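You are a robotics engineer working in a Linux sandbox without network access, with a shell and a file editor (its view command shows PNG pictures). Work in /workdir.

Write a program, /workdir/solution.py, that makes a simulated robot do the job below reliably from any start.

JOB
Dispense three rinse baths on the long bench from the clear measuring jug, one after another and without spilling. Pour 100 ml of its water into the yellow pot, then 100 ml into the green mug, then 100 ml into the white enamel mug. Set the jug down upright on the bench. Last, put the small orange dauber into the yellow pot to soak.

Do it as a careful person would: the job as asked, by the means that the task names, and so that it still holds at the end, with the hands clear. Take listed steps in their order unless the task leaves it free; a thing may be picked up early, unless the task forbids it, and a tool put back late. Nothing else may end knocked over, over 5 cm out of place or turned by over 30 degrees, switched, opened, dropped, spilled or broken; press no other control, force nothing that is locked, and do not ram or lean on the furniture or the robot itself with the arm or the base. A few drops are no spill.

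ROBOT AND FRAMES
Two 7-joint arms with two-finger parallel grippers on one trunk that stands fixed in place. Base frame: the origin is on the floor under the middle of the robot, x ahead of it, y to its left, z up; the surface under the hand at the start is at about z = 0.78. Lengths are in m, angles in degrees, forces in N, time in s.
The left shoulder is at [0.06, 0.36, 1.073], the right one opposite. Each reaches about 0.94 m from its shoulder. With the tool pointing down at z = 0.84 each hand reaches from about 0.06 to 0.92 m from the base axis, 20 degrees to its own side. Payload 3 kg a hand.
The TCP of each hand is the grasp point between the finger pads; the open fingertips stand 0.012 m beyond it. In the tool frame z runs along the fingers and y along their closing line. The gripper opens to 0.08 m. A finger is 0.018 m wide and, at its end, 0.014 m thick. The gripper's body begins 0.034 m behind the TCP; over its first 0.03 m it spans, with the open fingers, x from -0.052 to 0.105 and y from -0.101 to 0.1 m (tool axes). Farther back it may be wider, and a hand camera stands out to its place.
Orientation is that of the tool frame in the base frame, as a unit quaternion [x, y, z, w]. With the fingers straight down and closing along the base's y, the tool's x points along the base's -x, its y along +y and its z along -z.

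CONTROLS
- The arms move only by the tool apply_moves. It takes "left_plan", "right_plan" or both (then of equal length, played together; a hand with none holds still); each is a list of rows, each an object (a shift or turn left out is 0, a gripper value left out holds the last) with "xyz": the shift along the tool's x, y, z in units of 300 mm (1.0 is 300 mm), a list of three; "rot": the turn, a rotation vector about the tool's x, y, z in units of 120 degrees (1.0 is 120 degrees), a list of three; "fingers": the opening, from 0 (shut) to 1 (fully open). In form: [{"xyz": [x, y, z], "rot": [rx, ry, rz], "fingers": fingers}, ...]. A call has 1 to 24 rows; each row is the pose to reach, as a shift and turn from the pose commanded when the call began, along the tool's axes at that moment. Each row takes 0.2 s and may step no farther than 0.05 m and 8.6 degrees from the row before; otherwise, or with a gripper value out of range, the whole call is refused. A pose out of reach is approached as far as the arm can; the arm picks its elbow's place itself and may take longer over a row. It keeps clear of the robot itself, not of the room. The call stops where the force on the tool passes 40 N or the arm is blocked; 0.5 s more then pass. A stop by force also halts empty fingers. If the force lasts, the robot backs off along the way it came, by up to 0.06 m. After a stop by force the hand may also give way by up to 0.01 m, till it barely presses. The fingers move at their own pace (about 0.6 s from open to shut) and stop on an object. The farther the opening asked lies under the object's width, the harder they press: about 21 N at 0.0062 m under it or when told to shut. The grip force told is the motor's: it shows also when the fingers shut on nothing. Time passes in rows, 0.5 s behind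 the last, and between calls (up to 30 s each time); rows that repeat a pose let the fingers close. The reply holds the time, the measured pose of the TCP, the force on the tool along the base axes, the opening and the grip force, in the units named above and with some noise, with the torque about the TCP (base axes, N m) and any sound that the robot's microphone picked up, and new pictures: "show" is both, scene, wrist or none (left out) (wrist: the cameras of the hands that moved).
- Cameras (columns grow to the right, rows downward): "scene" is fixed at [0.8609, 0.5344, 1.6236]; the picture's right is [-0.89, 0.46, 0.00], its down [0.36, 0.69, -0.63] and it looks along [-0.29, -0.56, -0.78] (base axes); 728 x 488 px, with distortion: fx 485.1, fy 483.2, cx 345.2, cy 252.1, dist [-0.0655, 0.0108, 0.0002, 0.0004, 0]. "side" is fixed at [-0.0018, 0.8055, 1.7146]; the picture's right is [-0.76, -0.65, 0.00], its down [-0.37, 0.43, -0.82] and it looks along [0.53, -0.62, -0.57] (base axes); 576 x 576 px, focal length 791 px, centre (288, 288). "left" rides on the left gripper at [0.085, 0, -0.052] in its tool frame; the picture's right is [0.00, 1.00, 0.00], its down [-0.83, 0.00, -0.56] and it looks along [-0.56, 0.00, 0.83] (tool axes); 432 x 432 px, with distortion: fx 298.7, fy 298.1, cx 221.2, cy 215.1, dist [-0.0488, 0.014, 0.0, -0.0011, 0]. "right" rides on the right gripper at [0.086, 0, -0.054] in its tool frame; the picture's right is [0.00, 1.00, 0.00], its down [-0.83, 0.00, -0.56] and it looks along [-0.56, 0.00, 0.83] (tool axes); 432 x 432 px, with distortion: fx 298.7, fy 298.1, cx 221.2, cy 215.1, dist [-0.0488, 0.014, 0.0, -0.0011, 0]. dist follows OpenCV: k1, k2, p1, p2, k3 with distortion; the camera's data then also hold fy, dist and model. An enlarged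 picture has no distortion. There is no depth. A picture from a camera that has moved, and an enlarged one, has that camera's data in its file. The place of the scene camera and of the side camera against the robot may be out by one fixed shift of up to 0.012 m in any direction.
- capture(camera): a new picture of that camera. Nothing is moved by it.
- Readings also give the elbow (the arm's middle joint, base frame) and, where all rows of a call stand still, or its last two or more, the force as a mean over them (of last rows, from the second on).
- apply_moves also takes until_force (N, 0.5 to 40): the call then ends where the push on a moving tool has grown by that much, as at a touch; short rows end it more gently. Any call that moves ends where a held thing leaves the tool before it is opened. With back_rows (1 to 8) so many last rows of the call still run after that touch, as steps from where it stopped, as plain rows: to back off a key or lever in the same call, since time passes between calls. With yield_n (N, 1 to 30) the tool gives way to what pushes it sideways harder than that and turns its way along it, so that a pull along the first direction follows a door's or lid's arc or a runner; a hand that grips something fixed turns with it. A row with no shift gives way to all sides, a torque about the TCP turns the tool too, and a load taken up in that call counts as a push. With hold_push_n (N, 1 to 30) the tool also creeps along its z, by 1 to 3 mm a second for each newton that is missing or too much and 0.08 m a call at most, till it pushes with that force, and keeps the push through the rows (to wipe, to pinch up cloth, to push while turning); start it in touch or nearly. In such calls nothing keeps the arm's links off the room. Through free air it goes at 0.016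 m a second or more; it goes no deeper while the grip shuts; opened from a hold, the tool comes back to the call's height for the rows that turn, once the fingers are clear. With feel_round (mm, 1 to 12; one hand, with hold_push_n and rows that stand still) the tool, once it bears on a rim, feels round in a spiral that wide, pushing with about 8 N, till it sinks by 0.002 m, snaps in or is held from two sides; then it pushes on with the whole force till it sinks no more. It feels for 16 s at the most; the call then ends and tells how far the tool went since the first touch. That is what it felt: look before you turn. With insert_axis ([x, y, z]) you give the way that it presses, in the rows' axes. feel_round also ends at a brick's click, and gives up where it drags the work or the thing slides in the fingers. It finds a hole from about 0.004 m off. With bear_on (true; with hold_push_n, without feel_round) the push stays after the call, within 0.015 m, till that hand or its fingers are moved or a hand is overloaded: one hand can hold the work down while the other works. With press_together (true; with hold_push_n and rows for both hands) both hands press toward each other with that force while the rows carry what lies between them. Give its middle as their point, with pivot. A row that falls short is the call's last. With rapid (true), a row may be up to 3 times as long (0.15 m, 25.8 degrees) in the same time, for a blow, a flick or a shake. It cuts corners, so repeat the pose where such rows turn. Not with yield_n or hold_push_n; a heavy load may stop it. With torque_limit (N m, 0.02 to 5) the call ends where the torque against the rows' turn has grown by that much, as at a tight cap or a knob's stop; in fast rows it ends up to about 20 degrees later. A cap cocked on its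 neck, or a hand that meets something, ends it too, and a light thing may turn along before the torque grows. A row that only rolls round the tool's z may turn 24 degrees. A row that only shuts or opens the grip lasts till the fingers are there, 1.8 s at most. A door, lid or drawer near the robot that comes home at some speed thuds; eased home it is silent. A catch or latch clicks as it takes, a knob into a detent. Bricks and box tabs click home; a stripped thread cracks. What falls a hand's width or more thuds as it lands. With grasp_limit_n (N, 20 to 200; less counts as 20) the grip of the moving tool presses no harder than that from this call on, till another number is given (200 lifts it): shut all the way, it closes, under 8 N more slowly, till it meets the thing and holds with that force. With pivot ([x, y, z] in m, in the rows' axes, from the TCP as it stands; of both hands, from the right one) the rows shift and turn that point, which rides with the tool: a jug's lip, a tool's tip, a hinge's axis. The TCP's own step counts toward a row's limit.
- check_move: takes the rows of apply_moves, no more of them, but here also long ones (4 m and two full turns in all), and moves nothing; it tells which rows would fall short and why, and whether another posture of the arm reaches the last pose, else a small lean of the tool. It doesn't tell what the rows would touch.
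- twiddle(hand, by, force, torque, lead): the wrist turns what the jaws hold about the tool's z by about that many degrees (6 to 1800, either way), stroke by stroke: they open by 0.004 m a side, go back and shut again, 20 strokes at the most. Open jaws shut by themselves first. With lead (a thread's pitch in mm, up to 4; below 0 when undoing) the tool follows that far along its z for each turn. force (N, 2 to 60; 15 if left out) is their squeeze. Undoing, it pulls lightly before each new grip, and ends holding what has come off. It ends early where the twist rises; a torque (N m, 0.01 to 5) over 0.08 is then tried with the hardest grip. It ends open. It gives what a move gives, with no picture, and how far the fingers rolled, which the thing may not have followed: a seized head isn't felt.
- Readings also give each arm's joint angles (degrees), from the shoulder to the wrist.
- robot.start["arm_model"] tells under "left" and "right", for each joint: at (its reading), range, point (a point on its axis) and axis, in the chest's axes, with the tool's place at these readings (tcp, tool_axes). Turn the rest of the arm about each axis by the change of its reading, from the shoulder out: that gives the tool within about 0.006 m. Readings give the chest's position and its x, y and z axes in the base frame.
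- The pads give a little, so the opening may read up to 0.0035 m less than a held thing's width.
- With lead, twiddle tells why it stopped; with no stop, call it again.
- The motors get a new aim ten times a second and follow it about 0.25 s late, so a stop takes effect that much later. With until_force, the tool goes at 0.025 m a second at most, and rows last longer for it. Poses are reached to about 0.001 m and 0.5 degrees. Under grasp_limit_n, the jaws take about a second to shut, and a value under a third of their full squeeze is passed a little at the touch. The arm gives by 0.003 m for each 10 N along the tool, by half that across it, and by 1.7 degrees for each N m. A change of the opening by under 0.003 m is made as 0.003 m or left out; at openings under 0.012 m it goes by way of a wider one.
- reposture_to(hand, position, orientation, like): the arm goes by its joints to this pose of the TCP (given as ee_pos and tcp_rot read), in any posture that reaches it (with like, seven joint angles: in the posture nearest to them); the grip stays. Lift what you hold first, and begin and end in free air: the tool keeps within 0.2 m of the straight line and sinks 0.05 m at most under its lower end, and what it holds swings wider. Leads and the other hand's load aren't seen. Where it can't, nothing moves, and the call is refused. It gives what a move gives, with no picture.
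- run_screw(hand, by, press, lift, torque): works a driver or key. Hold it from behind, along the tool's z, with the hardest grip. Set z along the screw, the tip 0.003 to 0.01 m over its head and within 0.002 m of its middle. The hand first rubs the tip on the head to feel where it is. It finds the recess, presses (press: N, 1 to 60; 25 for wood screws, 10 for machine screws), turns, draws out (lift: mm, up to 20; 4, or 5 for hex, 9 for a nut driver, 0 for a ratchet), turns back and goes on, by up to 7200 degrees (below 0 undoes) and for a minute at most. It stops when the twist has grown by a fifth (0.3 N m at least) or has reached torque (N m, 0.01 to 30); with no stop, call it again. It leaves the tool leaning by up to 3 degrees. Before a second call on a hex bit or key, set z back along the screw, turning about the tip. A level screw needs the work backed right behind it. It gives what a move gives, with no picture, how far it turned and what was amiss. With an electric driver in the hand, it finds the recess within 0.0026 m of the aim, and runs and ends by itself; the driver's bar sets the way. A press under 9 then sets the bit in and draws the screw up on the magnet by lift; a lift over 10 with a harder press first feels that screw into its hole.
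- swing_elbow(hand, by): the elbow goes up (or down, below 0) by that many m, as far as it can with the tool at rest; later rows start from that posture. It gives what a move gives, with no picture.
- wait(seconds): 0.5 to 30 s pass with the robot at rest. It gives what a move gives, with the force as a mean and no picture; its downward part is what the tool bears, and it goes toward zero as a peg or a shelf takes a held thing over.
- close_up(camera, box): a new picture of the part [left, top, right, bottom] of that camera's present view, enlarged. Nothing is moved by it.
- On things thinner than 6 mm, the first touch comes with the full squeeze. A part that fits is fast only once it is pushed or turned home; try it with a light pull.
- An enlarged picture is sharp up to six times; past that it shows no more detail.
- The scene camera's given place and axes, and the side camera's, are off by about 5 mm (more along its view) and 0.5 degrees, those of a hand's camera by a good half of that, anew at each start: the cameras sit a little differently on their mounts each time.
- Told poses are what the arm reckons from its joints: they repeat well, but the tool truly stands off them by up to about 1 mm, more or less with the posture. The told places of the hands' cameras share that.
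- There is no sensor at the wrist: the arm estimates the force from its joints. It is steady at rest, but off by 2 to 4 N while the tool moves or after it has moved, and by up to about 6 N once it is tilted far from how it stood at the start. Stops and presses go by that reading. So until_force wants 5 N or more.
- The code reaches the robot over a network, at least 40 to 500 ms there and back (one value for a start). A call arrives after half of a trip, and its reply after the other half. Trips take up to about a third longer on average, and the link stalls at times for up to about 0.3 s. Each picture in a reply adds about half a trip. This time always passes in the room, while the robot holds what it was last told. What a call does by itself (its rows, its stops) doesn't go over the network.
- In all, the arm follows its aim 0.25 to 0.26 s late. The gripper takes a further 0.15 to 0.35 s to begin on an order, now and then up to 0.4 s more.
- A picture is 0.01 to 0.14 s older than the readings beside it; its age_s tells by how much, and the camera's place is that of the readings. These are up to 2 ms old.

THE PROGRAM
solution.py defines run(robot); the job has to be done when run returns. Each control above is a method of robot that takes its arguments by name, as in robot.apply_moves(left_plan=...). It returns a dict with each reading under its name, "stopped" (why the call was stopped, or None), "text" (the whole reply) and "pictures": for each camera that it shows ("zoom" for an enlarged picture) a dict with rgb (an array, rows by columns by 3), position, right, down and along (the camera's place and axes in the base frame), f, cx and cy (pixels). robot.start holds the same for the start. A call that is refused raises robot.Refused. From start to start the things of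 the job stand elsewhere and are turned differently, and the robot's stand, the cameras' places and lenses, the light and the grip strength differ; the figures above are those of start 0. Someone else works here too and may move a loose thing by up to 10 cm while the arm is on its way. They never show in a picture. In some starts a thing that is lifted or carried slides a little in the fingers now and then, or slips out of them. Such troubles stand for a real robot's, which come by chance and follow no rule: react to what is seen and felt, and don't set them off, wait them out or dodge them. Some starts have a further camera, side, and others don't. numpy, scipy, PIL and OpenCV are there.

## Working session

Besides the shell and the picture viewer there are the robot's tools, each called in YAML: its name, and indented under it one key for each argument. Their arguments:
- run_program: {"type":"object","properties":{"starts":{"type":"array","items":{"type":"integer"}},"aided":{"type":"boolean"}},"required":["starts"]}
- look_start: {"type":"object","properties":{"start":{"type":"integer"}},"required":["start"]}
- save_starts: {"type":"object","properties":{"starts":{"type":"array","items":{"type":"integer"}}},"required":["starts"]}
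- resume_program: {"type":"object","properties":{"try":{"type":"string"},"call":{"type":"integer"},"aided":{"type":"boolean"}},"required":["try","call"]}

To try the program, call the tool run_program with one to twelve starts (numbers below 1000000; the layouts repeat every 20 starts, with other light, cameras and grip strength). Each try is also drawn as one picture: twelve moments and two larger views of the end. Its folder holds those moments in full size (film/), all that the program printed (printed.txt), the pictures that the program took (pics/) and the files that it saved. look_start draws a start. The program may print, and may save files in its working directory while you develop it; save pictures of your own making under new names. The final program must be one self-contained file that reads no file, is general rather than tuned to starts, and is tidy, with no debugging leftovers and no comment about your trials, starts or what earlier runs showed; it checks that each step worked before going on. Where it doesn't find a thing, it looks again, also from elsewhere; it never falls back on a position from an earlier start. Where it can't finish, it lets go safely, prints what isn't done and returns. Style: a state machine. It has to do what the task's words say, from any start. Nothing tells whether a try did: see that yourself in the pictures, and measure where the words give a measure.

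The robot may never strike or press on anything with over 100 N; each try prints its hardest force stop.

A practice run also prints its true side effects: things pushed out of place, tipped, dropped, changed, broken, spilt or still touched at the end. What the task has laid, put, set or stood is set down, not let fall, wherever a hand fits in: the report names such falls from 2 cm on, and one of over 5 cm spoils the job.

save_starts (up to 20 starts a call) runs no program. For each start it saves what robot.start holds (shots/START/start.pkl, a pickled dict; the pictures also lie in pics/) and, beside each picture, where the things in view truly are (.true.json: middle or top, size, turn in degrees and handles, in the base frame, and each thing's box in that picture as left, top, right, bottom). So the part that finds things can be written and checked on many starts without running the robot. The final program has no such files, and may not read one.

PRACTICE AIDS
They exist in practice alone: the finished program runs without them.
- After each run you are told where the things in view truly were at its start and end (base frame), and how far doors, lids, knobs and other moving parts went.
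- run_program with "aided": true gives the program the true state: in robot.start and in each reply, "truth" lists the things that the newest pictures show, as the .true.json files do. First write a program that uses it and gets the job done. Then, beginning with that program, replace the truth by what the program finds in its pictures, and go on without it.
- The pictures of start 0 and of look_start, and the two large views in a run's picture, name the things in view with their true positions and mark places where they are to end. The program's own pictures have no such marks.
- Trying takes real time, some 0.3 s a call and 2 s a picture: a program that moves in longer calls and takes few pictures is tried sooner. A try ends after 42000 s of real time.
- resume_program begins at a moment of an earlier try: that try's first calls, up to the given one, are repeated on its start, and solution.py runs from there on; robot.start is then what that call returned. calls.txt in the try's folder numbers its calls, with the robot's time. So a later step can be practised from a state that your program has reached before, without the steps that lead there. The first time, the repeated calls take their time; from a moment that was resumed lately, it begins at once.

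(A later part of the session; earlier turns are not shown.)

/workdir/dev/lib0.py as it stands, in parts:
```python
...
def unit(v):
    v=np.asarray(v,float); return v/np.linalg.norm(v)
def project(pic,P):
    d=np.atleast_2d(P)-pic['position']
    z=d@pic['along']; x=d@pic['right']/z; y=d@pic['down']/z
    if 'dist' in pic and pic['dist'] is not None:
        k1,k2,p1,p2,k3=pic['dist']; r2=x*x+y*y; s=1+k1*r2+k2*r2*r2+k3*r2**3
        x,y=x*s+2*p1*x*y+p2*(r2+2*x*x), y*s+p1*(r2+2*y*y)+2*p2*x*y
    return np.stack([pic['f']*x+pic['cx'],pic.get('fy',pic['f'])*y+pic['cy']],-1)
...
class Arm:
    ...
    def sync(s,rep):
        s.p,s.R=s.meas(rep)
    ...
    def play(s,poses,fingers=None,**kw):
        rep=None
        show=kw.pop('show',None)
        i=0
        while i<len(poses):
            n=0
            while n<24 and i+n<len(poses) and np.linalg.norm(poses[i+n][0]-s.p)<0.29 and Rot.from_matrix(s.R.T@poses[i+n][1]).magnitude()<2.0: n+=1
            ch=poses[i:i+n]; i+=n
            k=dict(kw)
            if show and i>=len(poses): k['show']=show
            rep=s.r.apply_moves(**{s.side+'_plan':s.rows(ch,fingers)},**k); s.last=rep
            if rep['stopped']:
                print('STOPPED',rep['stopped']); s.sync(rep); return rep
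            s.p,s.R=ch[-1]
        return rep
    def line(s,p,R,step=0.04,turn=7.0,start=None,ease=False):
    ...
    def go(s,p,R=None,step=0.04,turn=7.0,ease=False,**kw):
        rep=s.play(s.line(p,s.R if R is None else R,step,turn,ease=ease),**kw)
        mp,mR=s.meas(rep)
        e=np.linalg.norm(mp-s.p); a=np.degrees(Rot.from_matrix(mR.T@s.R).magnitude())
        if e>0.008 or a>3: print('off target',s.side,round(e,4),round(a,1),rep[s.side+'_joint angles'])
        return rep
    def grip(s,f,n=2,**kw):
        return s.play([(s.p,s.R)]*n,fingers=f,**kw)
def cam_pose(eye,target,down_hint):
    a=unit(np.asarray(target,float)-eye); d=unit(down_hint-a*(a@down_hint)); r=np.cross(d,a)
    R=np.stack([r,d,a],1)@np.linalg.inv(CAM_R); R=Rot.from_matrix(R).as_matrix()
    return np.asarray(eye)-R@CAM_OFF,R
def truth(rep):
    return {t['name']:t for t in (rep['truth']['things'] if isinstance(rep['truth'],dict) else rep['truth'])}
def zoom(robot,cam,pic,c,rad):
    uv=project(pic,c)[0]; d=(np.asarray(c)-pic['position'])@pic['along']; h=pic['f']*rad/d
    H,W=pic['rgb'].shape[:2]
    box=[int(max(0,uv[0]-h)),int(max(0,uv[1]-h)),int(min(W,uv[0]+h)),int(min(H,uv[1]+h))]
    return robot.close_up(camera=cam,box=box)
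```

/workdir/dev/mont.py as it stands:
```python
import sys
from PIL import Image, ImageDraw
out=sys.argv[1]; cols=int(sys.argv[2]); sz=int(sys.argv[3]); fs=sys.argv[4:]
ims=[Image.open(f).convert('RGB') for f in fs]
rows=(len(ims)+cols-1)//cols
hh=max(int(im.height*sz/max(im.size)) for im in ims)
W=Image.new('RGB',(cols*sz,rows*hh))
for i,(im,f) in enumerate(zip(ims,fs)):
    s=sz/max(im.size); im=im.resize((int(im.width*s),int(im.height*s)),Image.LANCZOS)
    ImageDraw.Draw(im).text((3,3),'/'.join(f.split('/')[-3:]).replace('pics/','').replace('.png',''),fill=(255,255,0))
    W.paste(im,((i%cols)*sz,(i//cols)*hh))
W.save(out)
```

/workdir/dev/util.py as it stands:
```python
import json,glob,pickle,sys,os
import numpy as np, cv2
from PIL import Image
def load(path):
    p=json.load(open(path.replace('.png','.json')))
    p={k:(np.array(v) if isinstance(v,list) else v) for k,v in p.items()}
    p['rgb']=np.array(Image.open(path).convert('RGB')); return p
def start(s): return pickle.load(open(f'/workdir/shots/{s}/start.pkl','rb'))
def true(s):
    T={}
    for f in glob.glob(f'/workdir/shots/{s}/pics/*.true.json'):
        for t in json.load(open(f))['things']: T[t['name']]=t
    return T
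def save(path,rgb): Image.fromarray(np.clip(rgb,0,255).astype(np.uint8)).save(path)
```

View /workdir/dev/m.png

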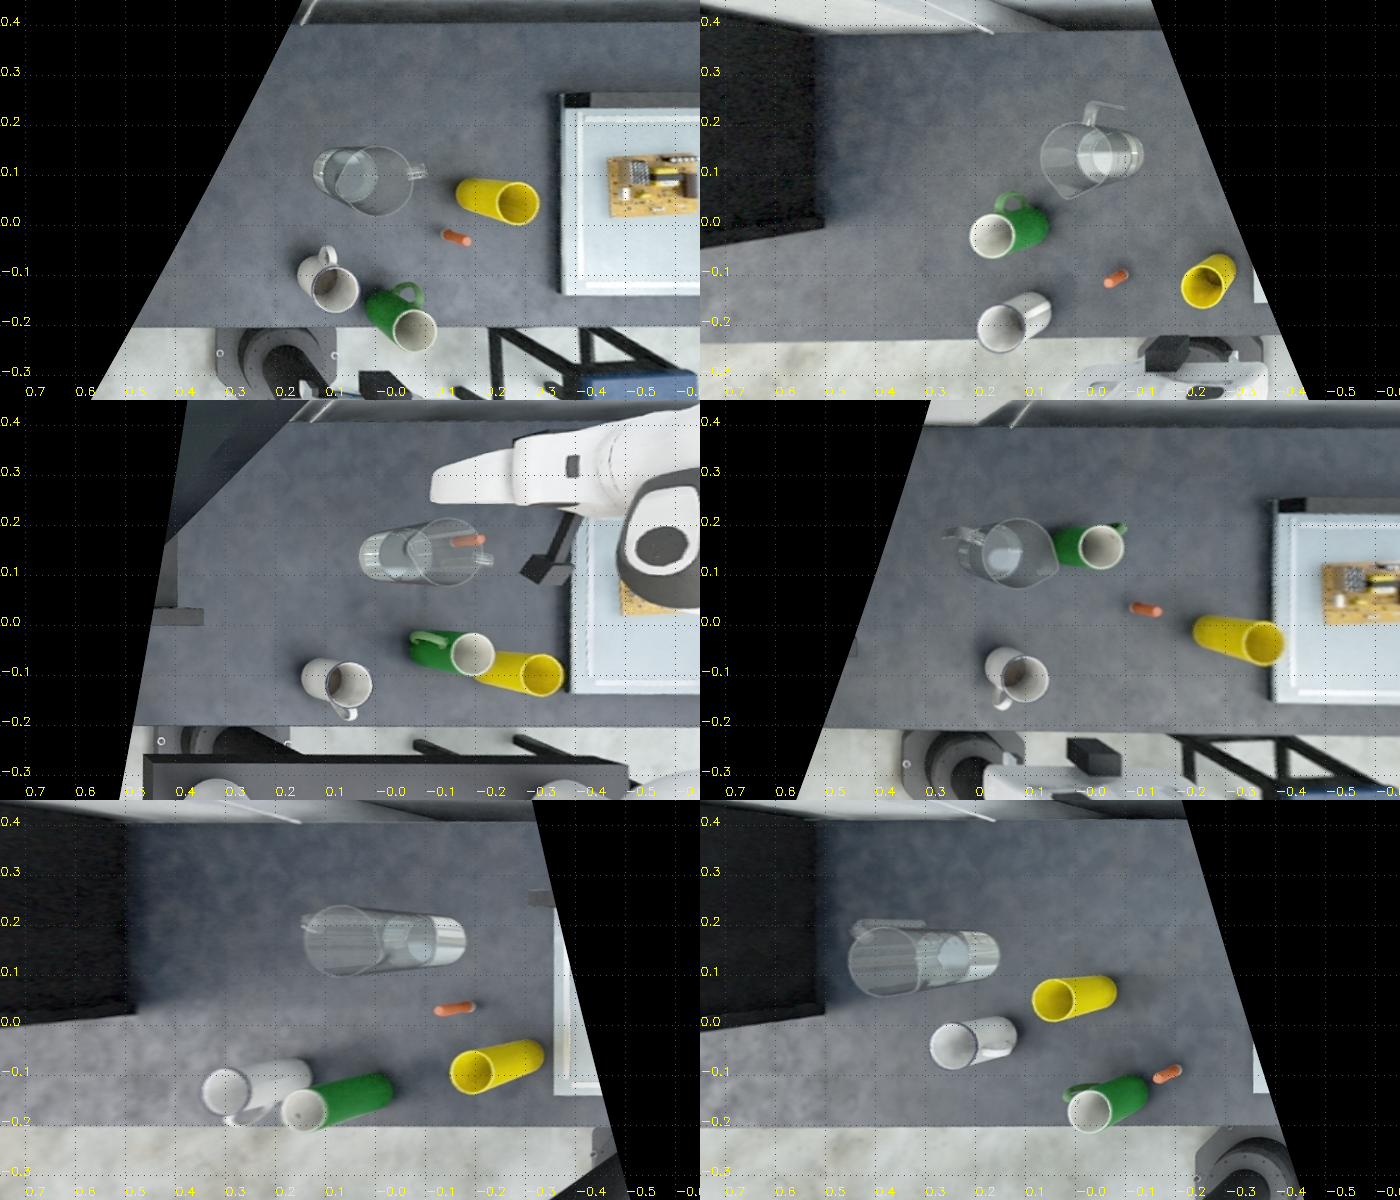

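```bash
cd /workdir; python3 - <<'E'
s=open('dev/lib0.py').read()
s=s.replace("""            s.p,s.R=ch[-1]
""","""            if s.side+' hand out of reach' in rep['text']:
                print('SHORT',[l for l in rep['text'].split('\\n') if 'out of reach' in l]); s.sync(rep); return rep
            s.p,s.R=ch[-1]
""")
s+='''
class Kin:
    def __init__(s,m,chest):
        s.q0=np.radians(m['at']); s.lim=np.radians(m['range']); s.pt=np.array(m['point'])+chest
        s.ax=np.array([unit(a) for a in m['axis']]); s.tcp=np.array(m['tcp'])+chest
        s.R0=Rot.from_matrix(np.array(m['tool_axes']).T).as_matrix()
        s.K=np.array([[[0,-a[2],a[1]],[a[2],0,-a[0]],[-a[1],a[0],0]] for a in s.ax]); s.K2=s.K@s.K
    def fk(s,q):
        R=np.eye(3); t=np.zeros(3); P=np.empty((7,3)); A=np.empty((7,3))
        d=q-s.q0
        for i in range(7):
            P[i]=R@s.pt[i]+t; A[i]=R@s.ax[i]
            Ri=np.eye(3)+math.sin(d[i])*s.K[i]+(1-math.cos(d[i]))*s.K2[i]
            t=t+R@(s.pt[i]-Ri@s.pt[i]); R=R@Ri
        return R@s.tcp+t,R@s.R0,P,A
    def ik(s,p,R,q,n=60):
        q=np.array(q,float)
        for _ in range(n):
            p1,R1,P,A=s.fk(q)
            e=np.r_[p-p1,0.3*Rot.from_matrix(R@R1.T).as_rotvec()]
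            if np.linalg.norm(e)<2e-4: break
            J=np.vstack([np.cross(A,p1-P).T,0.3*A.T])
            dq=J.T@np.linalg.solve(J@J.T+1e-3*np.eye(6),e)
            q=np.clip(q+dq*min(1,0.3/max(abs(dq))),s.lim[:,0]+0.02,s.lim[:,1]-0.02)
        return q,np.linalg.norm(e)
def frame(z,x):
    z=unit(z); x=unit(np.asarray(x,float)-z*(z@np.asarray(x,float))); return np.stack([x,np.cross(z,x),z],1)
def brief(rep,side):
    return ' '.join(f"{k}={rep[side+'_'+k]}" for k in ('ee_pos','force','mean force','ft_torque','opening','grip_force','joint angles') if side+'_'+k in rep)
def extra(rep):
    return [l for l in rep['text'].split('\\n') if not l.startswith(('left_','right_','chest','clock'))]
'''
open('dev/lib0.py','w').write(s)
E
cat > dev/e2.py <<'E'
def run(robot):
    T=truth(robot.start); J=T['measuring jug']; jc=np.array(J['centre']); a=np.radians(J['yaw']); h=np.array([np.cos(a),np.sin(a),0]); up=np.array([0,0,1.])
    L=Arm(robot,'left'); R=Arm(robot,'right')
    # look at the left hand's fingers with the right camera
    L.go([0.55,0.1,1.1],frame(-up,[0,1,0]))
    p,Rm=cam_pose(np.array([0.55,-0.14,1.11]),[0.55,0.1,1.11],up)
    rep=R.go(p,Rm,show='wrist'); print(brief(rep,'right'))
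    zoom(robot,'right',rep['pictures']['right'],[0.55,0.1,1.115],0.065)
    rep2=L.grip(0.0,1); print(brief(rep2,'left'))
    zoom(robot,'right',rep['pictures']['right'],[0.55,0.1,1.115],0.045)
    L.go([0.55,0.1,1.1],frame(-up,[-1,0.0,0]))
    zoom(robot,'right',rep['pictures']['right'],[0.55,0.1,1.115],0.11)
    L.grip(1.0,1)
    zoom(robot,'right',rep['pictures']['right'],[0.55,0.1,1.115],0.045)
    # handle from above
    g=np.array(J['handles'][0]); g[2]=0.897; g-=0.002*h
    Rg=frame(-up,h)
    L.go(g+[0,0,0.1],Rg,show='wrist')
    eye=np.array([0.55,-0.1,0.99]); p,Rm=cam_pose(eye,jc+[0,0,0.04],up)
    R.go(R.p+[0,0,0.0],Rm)
    repR=R.go(p,Rm,show='wrist')
    rep=L.go(g,step=0.02,show='wrist'); print(brief(rep,'left'))
    rep=L.grip(0.0,1); print(brief(rep,'left'),extra(rep))
    rep=robot.wait(seconds=1); print(brief(rep,'left'),extra(rep))
    zoom(robot,'right',repR['pictures']['right'],jc+[0,0,0.04],0.13)
    for dz in (0.005,0.01,0.02,0.03):
        rep=L.go(g+[0,0,dz],step=0.004,show='wrist'); print(brief(rep,'left'),extra(rep),truth(rep).get('measuring jug'))
    zoom(robot,'right',repR['pictures']['right'],jc+[0,0,0.04],0.13)
    rep=robot.wait(seconds=10); print(brief(rep,'left'),extra(rep))
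    rep=zoom(robot,'right',repR['pictures']['right'],jc+[0,0,0.04],0.13); print(truth(rep).get('measuring jug'))
E
cat dev/lib0.py dev/e2.py > solution.py
```

```text
(no output)
```

run_program:
  starts: [0]
  aided: true

```text
start 0: the program ran to its end; ended at 40 s after 23 calls; force stops 0; side effects: jug is still touched; picture: runs/003_start0/film.png
truly, at the start (base frame, m): measuring jug middle [0.768, 0.113, 0.852], turned -80.0 degrees; yellow pot middle [0.719, -0.147, 0.83], turned 74.0 degrees; mug middle [0.507, 0.027, 0.827], turned -19.0 degrees; enamel mug middle [0.572, 0.166, 0.82], turned 1.0 degrees; long bench top top [0.66, 0.05, 0.78], turned -180.0 degrees; mask dauber middle [0.639, -0.093, 0.807], turned -153.0 degrees
truly, at the end (base frame, m): measuring jug middle [0.769, 0.106, 0.859], turned -80.0 degrees; yellow pot middle [0.719, -0.147, 0.83], turned 74.0 degrees; mug middle [0.507, 0.027, 0.827], turned -19.0 degrees; enamel mug middle [0.572, 0.166, 0.82], turned 1.0 degrees; long bench top top [0.66, 0.05, 0.78], turned -180.0 degrees; mask dauber middle [0.639, -0.093, 0.807], turned -153.0 degrees
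e_pos=[0.7803, 0.0349, 0.9109] force=[0.3, -2.5, 3.2] ft_torque=[0.01, -0.13, 0.04] opening=0.0221 grip_force=21.1 joint angles=[35.1, 60.7, -22.2, 49.9, 20.2, 72.5, 117.3] ['left hand out of reach, approached as far as the arm can: row 2 (row 2: the arm would meet the other arm; short by 0.005 m and 0.0 degrees)', "left joints allow a turn about the tool's z of: [340.0, 0.0]"] {'name': 'measuring jug', 'centre': [0.767, 0.113, 0.853], 'size': [0.173, 0.12, 0.145], 'yaw': -80.0, 'tilt': 0, 'foot_top_z': [0.78, 0.925], 'handles': [[0.781, 0.034, 0.86]]}
SHORT ['left hand out of reach, approached as far as the arm can: row 1 (row 1: the arm would meet the other arm; short by 0.004 m and 0.0 degrees)']
ee_pos=[0.7802, 0.0349, 0.9109] force=[-0.8, -1.7, 5.5] ft_torque=[0.06, 0.24, 0.07] opening=0.0221 grip_force=21.5 joint angles=[35.1, 60.7, -22.2, 49.9, 20.2, 72.5, 117.3] ['left hand out of reach, approached as far as the arm can: row 1 (row 1: the arm would meet the other arm; short by 0.004 m and 0.0 degrees)', "left joints allow a turn about the tool's z of: [340.0, 0.0]"] {'name': 'measuring jug', 'centre': [0.767, 0.113, 0.853], 'size': [0.173, 0.12, 0.145], 'yaw': -80.0, 'tilt': 0, 'foot_top_z': [0.78, 0.925], 'handles': [[0.78, 0.034, 0.86]]}
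ee_pos=[0.7808, 0.0347, 0.9149] force=[0.6, -1.0, -3.0] ft_torque=[-0.09, -0.07, 0.0] opening=0.0221 grip_force=21.3 joint angles=[34.9, 60.7, -22.1, 49.4, 20.3, 73.0, 117.2] ["left joints allow a turn about the tool's z of: [340.0, 0.0]"] {'name': 'measuring jug', 'centre': [0.768, 0.111, 0.854], 'size': [0.173, 0.12, 0.145], 'yaw': -80.0, 'tilt': 2, 'foot_top_z': [0.779, 0.929], 'handles': [[0.782, 0.032, 0.864]]}
ee_pos=[0.7814, 0.0351, 0.9259] force=[-0.2, -0.1, -2.5] ft_torque=[-0.1, -0.01, 0.08] opening=0.0221 grip_force=21.3 joint angles=[34.8, 60.2, -22.2, 48.6, 20.1, 74.1, 117.4] ["left joints allow a turn about the tool's z of: [340.0, 0.0]"] {'name': 'measuring jug', 'centre': [0.769, 0.106, 0.859], 'size': [0.173, 0.12, 0.145], 'yaw': -80.0, 'tilt': 6, 'foot_top_z': [0.777, 0.941], 'handles': [[0.783, 0.028, 0.875]]}
ee_pos=[0.7814, 0.0351, 0.9258] force=[0.0, -0.5, -2.3] mean force=[-0.06, -0.45, -2.26] ft_torque=[-0.05, 0.01, 0.08] opening=0.0218 grip_force=21.4 joint angles=[34.8, 60.2, -22.2, 48.5, 20.1, 74.2, 117.4] []
{'name': 'measuring jug', 'centre': [0.769, 0.106, 0.859], 'size': [0.173, 0.12, 0.145], 'yaw': -80.0, 'tilt': 6, 'foot_top_z': [0.777, 0.941], 'handles': [[0.783, 0.028, 0.875]]}
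```

```bash
cd /workdir; cut -c1-330 runs/003_start0/printed.txt | head -12; python3 dev/mont.py dev/m.png 4 450 runs/003_start0/pics/*zoom*.png $(ls runs/003_start0/pics/*left.png | tail -1)
```

```text
ee_pos=[0.5501, -0.0475, 1.1513] force=[0.2, 0.6, -0.8] ft_torque=[-0.33, 0.06, 0.02] opening=0.0799 grip_force=0.0 joint angles=[24.4, -4.8, -3.5, 123.0, 64.7, 58.1, -104.3]
ee_pos=[0.5494, 0.1004, 1.0997] force=[0.7, -1.3, -0.9] mean force=[0.84, -0.98, -1.03] ft_torque=[0.17, 0.03, 0.05] opening=0.0 grip_force=15.7 joint angles=[18.8, -0.2, 9.2, 114.4, 0.0, 65.6, -62.1]
SHORT ['left hand out of reach, approached as far as the arm can: row 5 (row 5: the arm would meet the other arm; short by 0.014 m and 0.0 degrees)']
ee_pos=[0.7801, 0.0345, 0.9108] force=[0.9, -1.9, 1.4] ft_torque=[0.12, 0.02, -0.02] opening=0.0799 grip_force=0.0 joint angles=[35.2, 60.7, -22.2, 49.9, 20.2, 72.5, 117.2]
ee_pos=[0.7801, 0.0345, 0.9109] force=[0.7, -1.7, 1.5] mean force=[0.94, -2.01, 1.5] ft_torque=[0.19, -0.19, 0.0] opening=0.0218 grip_force=21.0 joint angles=[35.2, 60.7, -22.2, 50.0, 20.2, 72.4, 117.2] ["left joints allow a turn about the tool's z of: [340.0, 0.0]"]
ee_pos=[0.7801, 0.0345, 0.9109] force=[1.6, -2.3, 1.5] mean force=[0.65, -2.09, 1.86] ft_torque=[0.19, 0.01, -0.08] opening=0.0221 grip_force=20.6 joint angles=[35.2, 60.7, -22.2, 49.9, 20.2, 72.5, 117.3] []
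SHORT ['left hand out of reach, approached as far as the arm can: row 2 (row 2: the arm would meet the other arm; short by 0.005 m and 0.0 degrees)']
ee_pos=[0.7803, 0.0349, 0.9109] force=[0.3, -2.5, 3.2] ft_torque=[0.01, -0.13, 0.04] opening=0.0221 grip_force=21.1 joint angles=[35.1, 60.7, -22.2, 49.9, 20.2, 72.5, 117.3] ['left hand out of reach, approached as far as the arm can: row 2 (row 2: the arm would meet the other arm; short by 0.005 m and 0.0 degrees)', "left joints
SHORT ['left hand out of reach, approached as far as the arm can: row 1 (row 1: the arm would meet the other arm; short by 0.004 m and 0.0 degrees)']
ee_pos=[0.7802, 0.0349, 0.9109] force=[-0.8, -1.7, 5.5] ft_torque=[0.06, 0.24, 0.07] opening=0.0221 grip_force=21.5 joint angles=[35.1, 60.7, -22.2, 49.9, 20.2, 72.5, 117.3] ['left hand out of reach, approached as far as the arm can: row 1 (row 1: the arm would meet the other arm; short by 0.004 m and 0.0 degrees)', "left joints
ee_pos=[0.7808, 0.0347, 0.9149] force=[0.6, -1.0, -3.0] ft_torque=[-0.09, -0.07, 0.0] opening=0.0221 grip_force=21.3 joint angles=[34.9, 60.7, -22.1, 49.4, 20.3, 73.0, 117.2] ["left joints allow a turn about the tool's z of: [340.0, 0.0]"] {'name': 'measuring jug', 'centre': [0.768, 0.111, 0.854], 'size': [0.173, 0.12, 0.145], '
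ee_pos=[0.7814, 0.0351, 0.9259] force=[-0.2, -0.1, -2.5] ft_torque=[-0.1, -0.01, 0.08] opening=0.0221 grip_force=21.3 joint angles=[34.8, 60.2, -22.2, 48.6, 20.1, 74.1, 117.4] ["left joints allow a turn about the tool's z of: [340.0, 0.0]"] {'name': 'measuring jug', 'centre': [0.769, 0.106, 0.859], 'size': [0.173, 0.12, 0.145], 
```

View /workdir/dev/m.png

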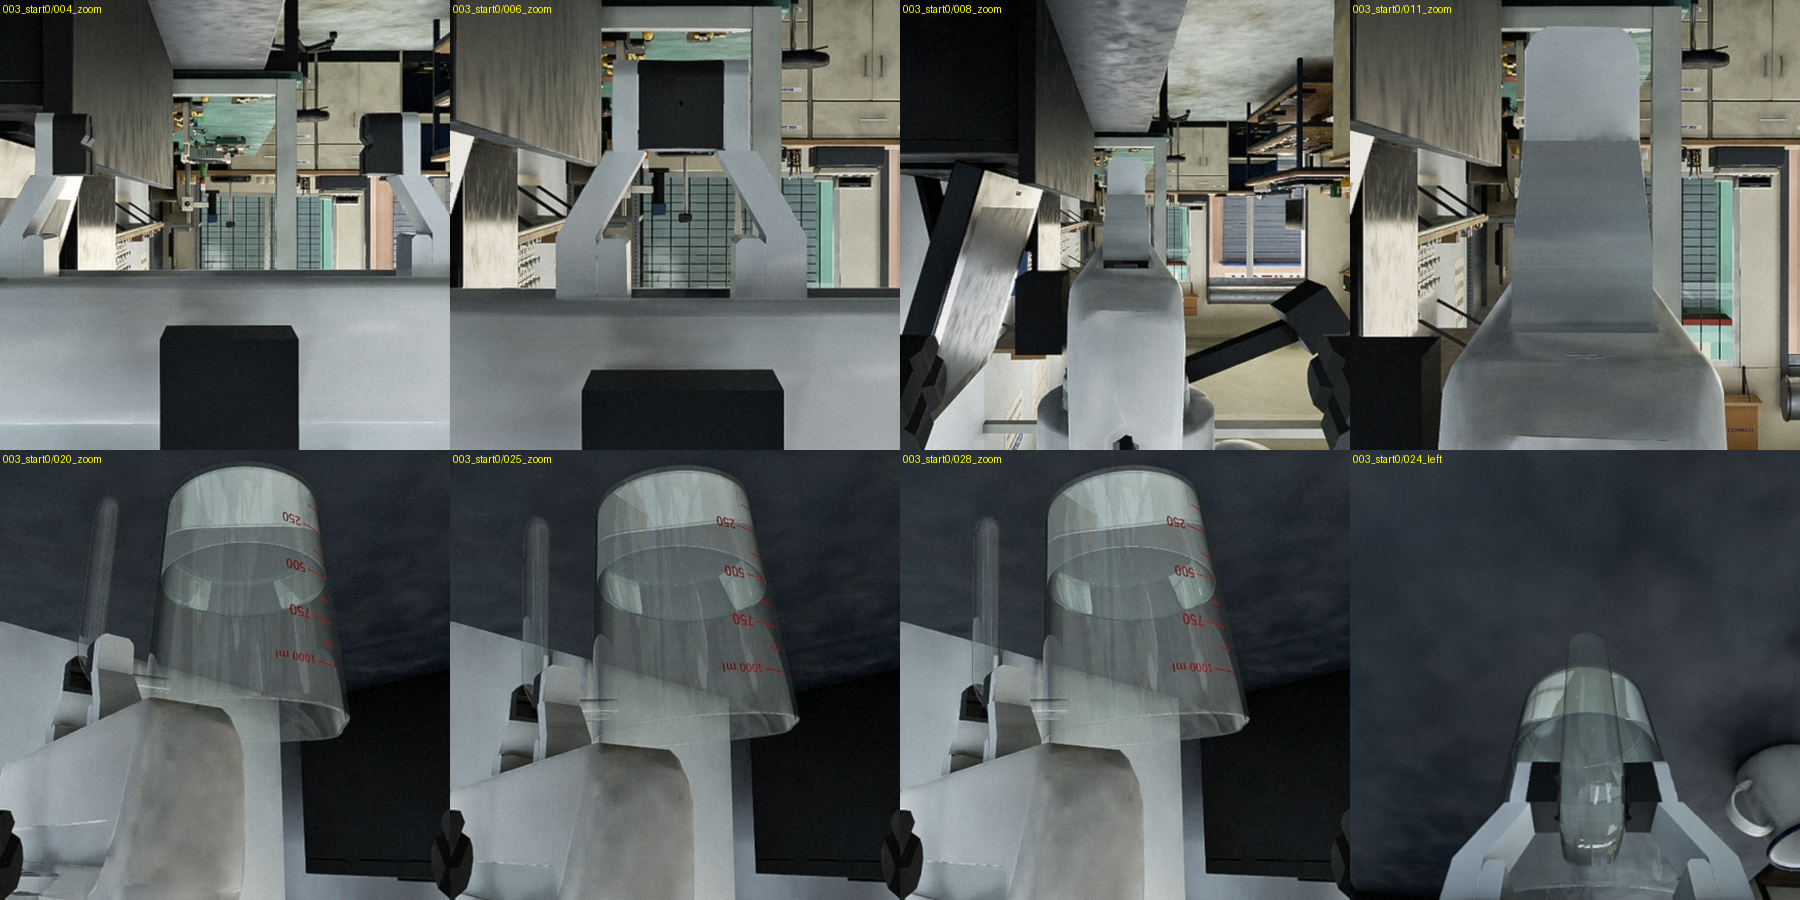

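```bash
cd /workdir/dev; cat > rect.py <<'E'
from util import *
from lib0 import *
c=np.array([0.768,0.113,0.78]); a=np.radians(-80); h=np.array([np.cos(a),np.sin(a),0]); t=np.array([-h[1],h[0],0]); up=np.array([0,0,1.])
def rect(pic,o,ex,ey,xs,ys):
    X,Y=np.meshgrid(xs,ys); P=o+X[...,None]*ex+Y[...,None]*ey
    uv=project(pic,P.reshape(-1,3)).reshape(*X.shape,2).astype(np.float32)
    im=cv2.remap(pic['rgb'],uv[...,0],uv[...,1],cv2.INTER_CUBIC); im=np.clip(255*(im/200.)**0.8,0,255).astype(np.uint8).copy()
    for v in np.arange(-0.2,0.2,0.01):
        i=np.argmin(abs(xs-v))
        if abs(xs[i]-v)<2e-4: im[::8,i]=(255,255,0); cv2.putText(im,'%d'%round(v*1000),(i,12),0,0.35,(255,255,0))
        i=np.argmin(abs(ys-v))
        if abs(ys[i]-v)<2e-4: im[i,::8]=(255,255,0); cv2.putText(im,'%d'%round(v*1000),(0,i),0,0.35,(255,255,0))
    return im
xs=np.arange(-0.1,0.1,0.00025)
A=rect(load('../runs/002_start0/pics/005_zoom.png'),c+0.1445*up,h,t,xs,np.arange(0.08,-0.08,-0.00025))
B=rect(load('../runs/002_start0/pics/010_zoom.png'),c,h,up,xs,np.arange(0.155,-0.005,-0.00025))
save('m.png',np.hstack([A,B]))
E
python3 rect.py
```

```text
(no output)
```

View /workdir/dev/m.png

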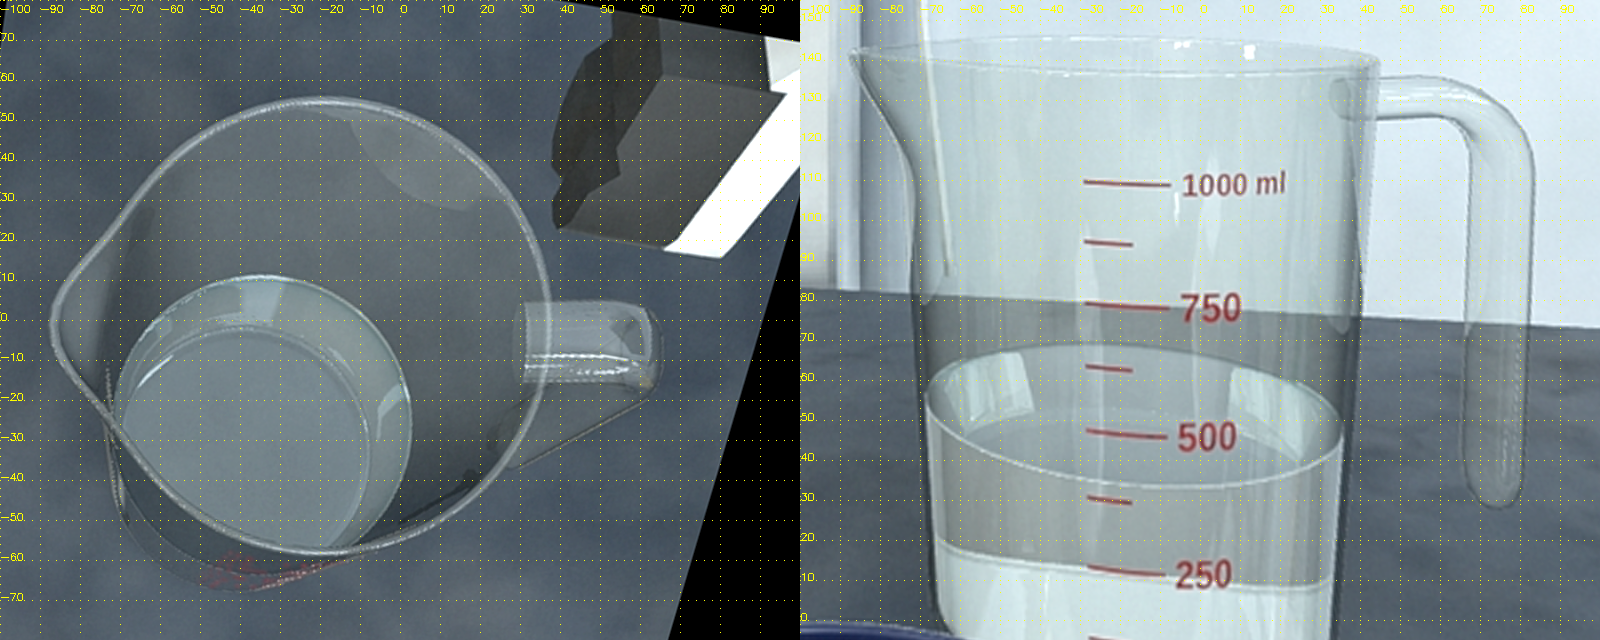

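```bash
cd /workdir; cat >> dev/lib0.py <<'E'
UP=np.array([0,0,1.])
def jug_truth(rep):
    J=truth(rep)['measuring jug']; a=np.radians(J['yaw']); h=np.array([np.cos(a),np.sin(a),0])
    o=np.array(J['centre'])-0.015*h; o[2]=0.78
    return o,h
def jt(rep):
    J=truth(rep).get('measuring jug')
    return J and (J['centre'],J['yaw'],J['tilt'],J['foot_top_z'],J['handles'])
def ft(rep,side):
    return f"F={rep.get(side+'_mean force',rep[side+'_force'])} T={rep[side+'_ft_torque']} o={rep[side+'_opening']} g={rep[side+'_grip_force']}"
E
cat > dev/e3.py <<'E'
def run(robot):
    L=Arm(robot,'left'); R=Arm(robot,'right')
    R.go([0.45,-0.45,1.15])
    rep=robot.capture(camera='scene')
    def test(name,g,Rg,**kw):
        print('==',name)
        L.go(np.r_[L.p[:2],1.03]); L.go(g-0.1*Rg[:,2],Rg,fingers=0.5)
        rep=L.go(g,step=0.015); print(ft(rep,'left'),jt(rep))
        rep=L.grip(0.0,1,**kw); rep=robot.wait(seconds=1); print(ft(rep,'left'),jt(rep))
        for dz in (0.01,0.02,0.04):
            rep=L.go(g+[0,0,dz],step=0.004); print(dz,ft(rep,'left'),jt(rep))
        rep=robot.wait(seconds=10); print(ft(rep,'left'),jt(rep))
        robot.capture(camera='scene')
        rep=L.go(g,step=0.004); print(ft(rep,'left'),jt(rep))
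        L.grip(0.5,1); rep=L.go(g-0.1*Rg[:,2],step=0.015); print(jt(rep))
        return rep
    o,h=jug_truth(rep)
    rep=test('handle',o+0.092*h+0.117*UP,frame(-UP,h),grasp_limit_n=200)
    for phi in (-90,-30):
        o,h=jug_truth(rep); e=Rot.from_euler('z',phi,degrees=True).apply(h)
        z=unit(-UP-0.06*e); x=np.cross(UP,e)
        rep=test('rim %d'%phi,o+0.057*e+0.119*UP,frame(z,x))
E
cat dev/lib0.py dev/e3.py > solution.py
```

```text
(no output)
```

run_program:
  starts: [0]
  aided: true

```text
start 0: the program ran to its end; ended at 89 s after 43 calls; force stops 1, the hardest at 42 N; side effects: none; picture: runs/004_start0/film.png
truly, at the start (base frame, m): measuring jug middle [0.768, 0.113, 0.852], turned -80.0 degrees; yellow pot middle [0.719, -0.147, 0.83], turned 74.0 degrees; mug middle [0.507, 0.027, 0.827], turned -19.0 degrees; enamel mug middle [0.572, 0.166, 0.82], turned 1.0 degrees; long bench top top [0.66, 0.05, 0.78], turned -180.0 degrees; mask dauber middle [0.639, -0.093, 0.807], turned -153.0 degrees
truly, at the end (base frame, m): measuring jug middle [0.768, 0.088, 0.852], turned -79.0 degrees; yellow pot middle [0.719, -0.147, 0.83], turned 74.0 degrees; mug middle [0.507, 0.027, 0.827], turned -19.0 degrees; enamel mug middle [0.572, 0.166, 0.82], turned 1.0 degrees; long bench top top [0.66, 0.05, 0.78], turned -180.0 degrees; mask dauber middle [0.639, -0.093, 0.807], turned -153.0 degrees; timing board middle [0.63, -0.66, 0.806], turned -85.0 degrees
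], -79.0, 1, [0.817, 0.965], [[0.783, 0.009, 0.898]])
F=[-0.36, 0.28, -5.38] T=[-0.15, 0.2, 0.12] o=0.0046 g=20.9 ([0.767, 0.088, 0.891], -79.0, 1, [0.817, 0.965], [[0.783, 0.009, 0.898]])
F=[0.2, 0.2, -2.5] T=[-0.17, 0.11, 0.1] o=0.0046 g=21.5 ([0.769, 0.088, 0.853], -79.0, 0, [0.78, 0.926], [[0.784, 0.009, 0.86]])
([0.768, 0.088, 0.852], -79.0, 0, [0.78, 0.925], [[0.784, 0.009, 0.86]])
== rim -30
SHORT ['left hand out of reach, approached as far as the arm can: row 4 (row 4: joint 7 at its end (1 is at the shoulder); short by 0.003 m and 3.0 degrees)']
SHORT ['left hand out of reach, approached as far as the arm can: row 2 (row 2: joint 7 at its end (1 is at the shoulder); short by 0.009 m and 0.0 degrees)']
F=[-0.3, -1.2, 1.2] T=[0.07, 0.0, 0.07] o=0.0396 g=0.0 ([0.768, 0.088, 0.852], -79.0, 0, [0.78, 0.925], [[0.784, 0.009, 0.86]])
F=[-0.17, -1.21, 0.44] T=[0.08, -0.04, 0.01] o=0.0 g=16.2 ([0.768, 0.088, 0.852], -79.0, 0, [0.78, 0.925], [[0.784, 0.009, 0.86]])
SHORT ['left hand out of reach, approached as far as the arm can: row 2 (row 2: joint 7 at its end (1 is at the shoulder); short by 0.003 m and 0.0 degrees)']
0.01 F=[1.2, -1.7, 0.2] T=[0.1, 0.07, 0.19] o=0.0 g=16.7 ([0.768, 0.088, 0.852], -79.0, 0, [0.78, 0.925], [[0.784, 0.009, 0.86]])
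SHORT ['left hand out of reach, approached as far as the arm can: row 3 (row 3: joint 7 at its end (1 is at the shoulder); short by 0.004 m and 0.0 degrees)']
0.02 F=[-0.3, -2.1, 0.0] T=[0.18, -0.01, 0.09] o=0.0 g=16.3 ([0.768, 0.088, 0.852], -79.0, 0, [0.78, 0.925], [[0.784, 0.009, 0.86]])
SHORT ['left hand out of reach, approached as far as the arm can: row 2 (row 2: joint 7 at its end (1 is at the shoulder); short by 0.004 m and 0.0 degrees)']
0.04 F=[-0.5, -1.8, 0.6] T=[0.13, -0.17, 0.08] o=0.0 g=16.5 ([0.768, 0.088, 0.852], -79.0, 0, [0.78, 0.925], [[0.784, 0.009, 0.86]])
F=[-0.62, -1.84, 0.66] T=[0.14, -0.19, 0.07] o=0.0 g=16.9 ([0.768, 0.088, 0.852], -79.0, 0, [0.78, 0.925], [[0.784, 0.009, 0.86]])
SHORT ['left hand out of reach, approached as far as the arm can: row 3 (row 3: joint 7 at its end (1 is at the shoulder); short by 0.004 m and 0.0 degrees)']
F=[-0.2, -1.8, 2.0] T=[0.06, -0.14, 0.0] o=0.0 g=16.7 ([0.768, 0.088, 0.852], -79.0, 0, [0.78, 0.925], [[0.784, 0.009, 0.86]])
SHORT ['left hand out of reach, approached as far as the arm can: row 1 (row 1: joint 7 at its end (1 is at the shoulder); short by 0.01 m and 0.0 degrees)']
([0.768, 0.088, 0.852], -79.0, 0, [0.78, 0.925], [[0.784, 0.009, 0.86]])
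```

```bash
cd /workdir; d=$(ls -d runs/* | tail -1); head -14 $d/printed.txt
```

```text
== handle
F=[0.3, -1.6, -0.2] T=[0.13, -0.06, 0.16] o=0.0399 g=0.1 ([0.768, 0.113, 0.852], -80.0, 0, [0.78, 0.925], [[0.781, 0.033, 0.86]])
F=[0.38, -1.94, 0.11] T=[0.0, -0.01, 0.16] o=0.0221 g=21.6 ([0.767, 0.113, 0.853], -80.0, 0, [0.78, 0.925], [[0.781, 0.033, 0.86]])
0.01 F=[0.2, -1.7, -2.2] T=[-0.05, -0.05, 0.03] o=0.0221 g=20.8 ([0.769, 0.109, 0.856], -80.0, 4, [0.778, 0.935], [[0.783, 0.031, 0.869]])
0.02 F=[0.8, -2.2, -3.7] T=[0.09, 0.08, -0.01] o=0.0221 g=20.8 ([0.77, 0.106, 0.861], -80.0, 8, [0.776, 0.945], [[0.783, 0.028, 0.879]])
STOPPED stopped in row 6 (left hand): the held thing left the tool; the commanded pose is now the measured one
0.04 F=[0.3, -2.8, 1.7] T=[0.19, -0.09, 0.08] o=0.0 g=16.1 ([0.771, 0.09, 0.852], -79.0, 0, [0.78, 0.925], [[0.786, 0.011, 0.86]])
F=[0.41, -1.73, 2.08] T=[0.1, -0.06, 0.09] o=0.0 g=16.7 ([0.771, 0.091, 0.852], -79.0, 0, [0.78, 0.925], [[0.786, 0.012, 0.86]])
STOPPED stopped in row 10 (left hand): the force on the tool passed its limit at 42 N (the readings are from after the stop); the commanded pose is now the measured one
F=[-0.6, 0.1, 7.1] T=[-0.06, 0.04, 0.04] o=0.0 g=16.8 ([0.771, 0.089, 0.853], -78.0, 0, [0.78, 0.925], [[0.787, 0.011, 0.86]])
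([0.771, 0.089, 0.852], -78.0, 0, [0.78, 0.925], [[0.787, 0.011, 0.86]])
== rim -90
F=[0.0, -1.5, 0.8] T=[0.08, -0.14, 0.06] o=0.0399 g=0.1 ([0.771, 0.089, 0.852], -78.0, 0, [0.78, 0.925], [[0.787, 0.011, 0.86]])
F=[-1.25, -1.39, 1.4] T=[0.14, -0.36, 0.17] o=0.0046 g=21.2 ([0.768, 0.089, 0.853], -79.0, 0, [0.78, 0.925], [[0.784, 0.01, 0.86]])
```

```bash
cd /workdir; d=$(ls -d runs/* | tail -1); sed -n 11,21p $d/printed.txt
```

```text
([0.771, 0.089, 0.852], -78.0, 0, [0.78, 0.925], [[0.787, 0.011, 0.86]])
== rim -90
F=[0.0, -1.5, 0.8] T=[0.08, -0.14, 0.06] o=0.0399 g=0.1 ([0.771, 0.089, 0.852], -78.0, 0, [0.78, 0.925], [[0.787, 0.011, 0.86]])
F=[-1.25, -1.39, 1.4] T=[0.14, -0.36, 0.17] o=0.0046 g=21.2 ([0.768, 0.089, 0.853], -79.0, 0, [0.78, 0.925], [[0.784, 0.01, 0.86]])
0.01 F=[0.2, -0.6, -5.5] T=[-0.01, 0.23, 0.08] o=0.0046 g=21.0 ([0.767, 0.088, 0.859], -79.0, 2, [0.785, 0.933], [[0.783, 0.01, 0.866]])
0.02 F=[0.7, -1.4, -5.5] T=[0.14, 0.23, -0.04] o=0.0046 g=20.5 ([0.767, 0.089, 0.871], -79.0, 1, [0.797, 0.945], [[0.783, 0.01, 0.878]])
0.04 F=[-0.5, 0.3, -5.4] T=[-0.16, 0.16, 0.11] o=0.0046 g=21.1 ([0.767, 0.088, 0.891], -79.0, 1, [0.817, 0.965], [[0.783, 0.009, 0.898]])
F=[-0.36, 0.28, -5.38] T=[-0.15, 0.2, 0.12] o=0.0046 g=20.9 ([0.767, 0.088, 0.891], -79.0, 1, [0.817, 0.965], [[0.783, 0.009, 0.898]])
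F=[0.2, 0.2, -2.5] T=[-0.17, 0.11, 0.1] o=0.0046 g=21.5 ([0.769, 0.088, 0.853], -79.0, 0, [0.78, 0.926], [[0.784, 0.009, 0.86]])
([0.768, 0.088, 0.852], -79.0, 0, [0.78, 0.925], [[0.784, 0.009, 0.86]])
== rim -30
```

```bash
cd /workdir; cat > dev/e4.py <<'E'
def run(robot):
    L=Arm(robot,'left'); R=Arm(robot,'right')
    T=truth(robot.start); pot=np.array(T['yellow pot']['centre']); pot[2]=0.88
    p,Rm=cam_pose(np.array([0.56,-0.40,1.0]),pot+[0.03,-0.03,0.01],UP)
    R.go([0.45,-0.45,1.15]); repR=R.go(p,Rm,show='wrist'); print(brief(repR,'right'))
    o,h=jug_truth(robot.start)
    g=o+0.077*h+0.117*UP; Rg=frame(-UP,np.cross(h,UP))
    L.go(g+[0,0,0.1],Rg)
    rep=L.go(g,step=0.015); print(brief(rep,'left'),jt(rep))
    rep=L.grip(0.0,1); rep=robot.wait(seconds=1); print(ft(rep,'left'),jt(rep))
    robot.capture(camera='left')
    for dz in (0.01,0.03,0.14):
        rep=L.go(g+[0,0,dz],step=0.01,ease=True); print(dz,ft(rep,'left'),jt(rep))
    robot.capture(camera='left')
    # jug frame: x toward the spout
    Rj=frame(UP,-h); Rjt=Rj.T@Rg; pjt=Rj.T@(g-o); lip=np.array([0.072,0,0.143])
    az=np.radians(140); d=np.array([np.cos(az),np.sin(az),0])
    def pose(th,lipw):
        Rw=frame(UP,d)@Rot.from_euler('y',th,degrees=True).as_matrix()
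        return lipw+Rw@(pjt-lip),Rw@Rjt
    lw=pot-0.012*d+0.02*UP
    rep=L.go(*pose(0,lw+0.16*UP-0.03*d),step=0.02,turn=4,ease=True); print(brief(rep,'left'),jt(rep))
    rep=L.play([pose(45*s,lw+(1-s)*(0.16*UP-0.03*d)) for s in (1-np.cos(np.linspace(0,np.pi,21)[1:]))/2],show='wrist'); print(brief(rep,'left'),jt(rep))
    for th in range(48,68,2):
        rep=L.go(*pose(th,lw),turn=0.5)
        z=zoom(robot,'right',repR['pictures']['right'],pot+[0.03,-0.03,0.0],0.13)
        rep=robot.wait(seconds=2); print(th,ft(rep,'left'),jt(rep),extra(rep))
    robot.capture(camera='left'); print(truth(robot.capture(camera='right')))
    rep=L.play([pose(66*s,lw+min(1,(1-s)*1.0)**2*(0.16*UP-0.03*d)) for s in (1+np.cos(np.linspace(0,np.pi,25)[1:]))/2],show='wrist'); print(brief(rep,'left'),jt(rep))
    robot.wait(seconds=2); robot.capture(camera='left'); robot.capture(camera='right')
E
cat dev/lib0.py dev/e4.py > solution.py
```

```text
(no output)
```

run_program:
  starts: [0]
  aided: true

```text
start 0: the program crashed; ended at 23 s after 15 calls; force stops 0; side effects: jug is still touched; picture: runs/005_start0/film.png
truly, at the start (base frame, m): measuring jug middle [0.768, 0.113, 0.852], turned -80.0 degrees; yellow pot middle [0.719, -0.147, 0.83], turned 74.0 degrees; mug middle [0.507, 0.027, 0.827], turned -19.0 degrees; enamel mug middle [0.572, 0.166, 0.82], turned 1.0 degrees; long bench top top [0.66, 0.05, 0.78], turned -180.0 degrees; mask dauber middle [0.639, -0.093, 0.807], turned -153.0 degrees
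truly, at the end (base frame, m): measuring jug middle [0.769, 0.101, 0.988], turned -79.0 degrees; yellow pot middle [0.719, -0.147, 0.83], turned 74.0 degrees; mug middle [0.507, 0.027, 0.827], turned -19.0 degrees; enamel mug middle [0.572, 0.166, 0.82], turned 1.0 degrees; long bench top top [0.66, 0.05, 0.78], turned -180.0 degrees; mask dauber middle [0.639, -0.093, 0.807], turned -153.0 degrees; power board middle [0.74, -0.48, 0.813], turned -87.0 degrees; television chassis middle [0.72, -0.66, 0.815], turned -90.0 degrees
ee_pos=[0.6247, -0.3226, 1.0059] force=[-1.5, 0.7, -1.1] ft_torque=[-0.21, -0.16, -0.06] opening=0.0799 grip_force=0.0 joint angles=[27.4, 1.6, -26.8, 132.9, 54.6, 33.1, -92.8]
ee_pos=[0.7785, 0.0523, 0.8975] force=[0.8, -1.7, -0.3] ft_torque=[0.11, 0.08, 0.1] opening=0.0799 grip_force=0.0 joint angles=[19.9, 56.5, 5.9, 56.6, -5.3, 67.3, 35.0] ([0.768, 0.113, 0.852], -80.0, 0, [0.78, 0.925], [[0.781, 0.033, 0.86]])
F=[0.85, -1.55, 0.32] T=[-0.15, 0.01, 0.05] o=0.0482 g=21.3 ([0.767, 0.114, 0.853], -80.0, 0, [0.78, 0.925], [[0.781, 0.035, 0.86]])
0.01 F=[2.0, -2.1, -5.8] T=[-0.31, 0.01, 0.04] o=0.0479 g=20.2 ([0.769, 0.111, 0.856], -80.0, 3, [0.779, 0.933], [[0.782, 0.033, 0.867]])
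0.03 F=[0.8, -1.3, -5.6] T=[-0.36, -0.1, 0.14] o=0.0479 g=19.9 ([0.769, 0.112, 0.878], -80.0, 3, [0.801, 0.955], [[0.782, 0.033, 0.889]])
0.14 F=[0.6, -1.3, -6.2] T=[-0.33, -0.13, -0.04] o=0.0479 g=20.0 ([0.768, 0.112, 0.988], -80.0, 3, [0.911, 1.065], [[0.782, 0.033, 1.0]])
SHORT ['left hand out of reach, approached as far as the arm can: row 4 (row 4: the arm is stretched; short by 0.007 m and 1.0 degrees)']
ee_pos=[0.7804, 0.0413, 1.0372] force=[1.2, -1.5, -5.0] ft_torque=[-0.29, 0.02, 0.08] opening=0.0479 grip_force=20.3 joint angles=[22.2, 61.3, 5.6, 27.4, -4.9, 91.1, 36.2] ([0.769, 0.101, 0.988], -79.0, 3, [0.91, 1.066], [[0.784, 0.022, 1.0]])
Traceback (most recent call last):
  File "solution.py", line 136, in run
    rep=L.play([pose(45*s,lw+(1-s)*(0.16*UP-0.03*d)) for s in (1-np.cos(np.linspace(0,np.pi,21)[1:]))/2],show='wrist'); print(brief(rep,'left'),jt(rep))
  File "solution.py", line 40, in play
    rep=s.r.apply_moves(**{s.side+'_plan':s.rows(ch,fingers)},**k); s.last=rep
Refused: the rows must be a list of 1 to 24 entries
```

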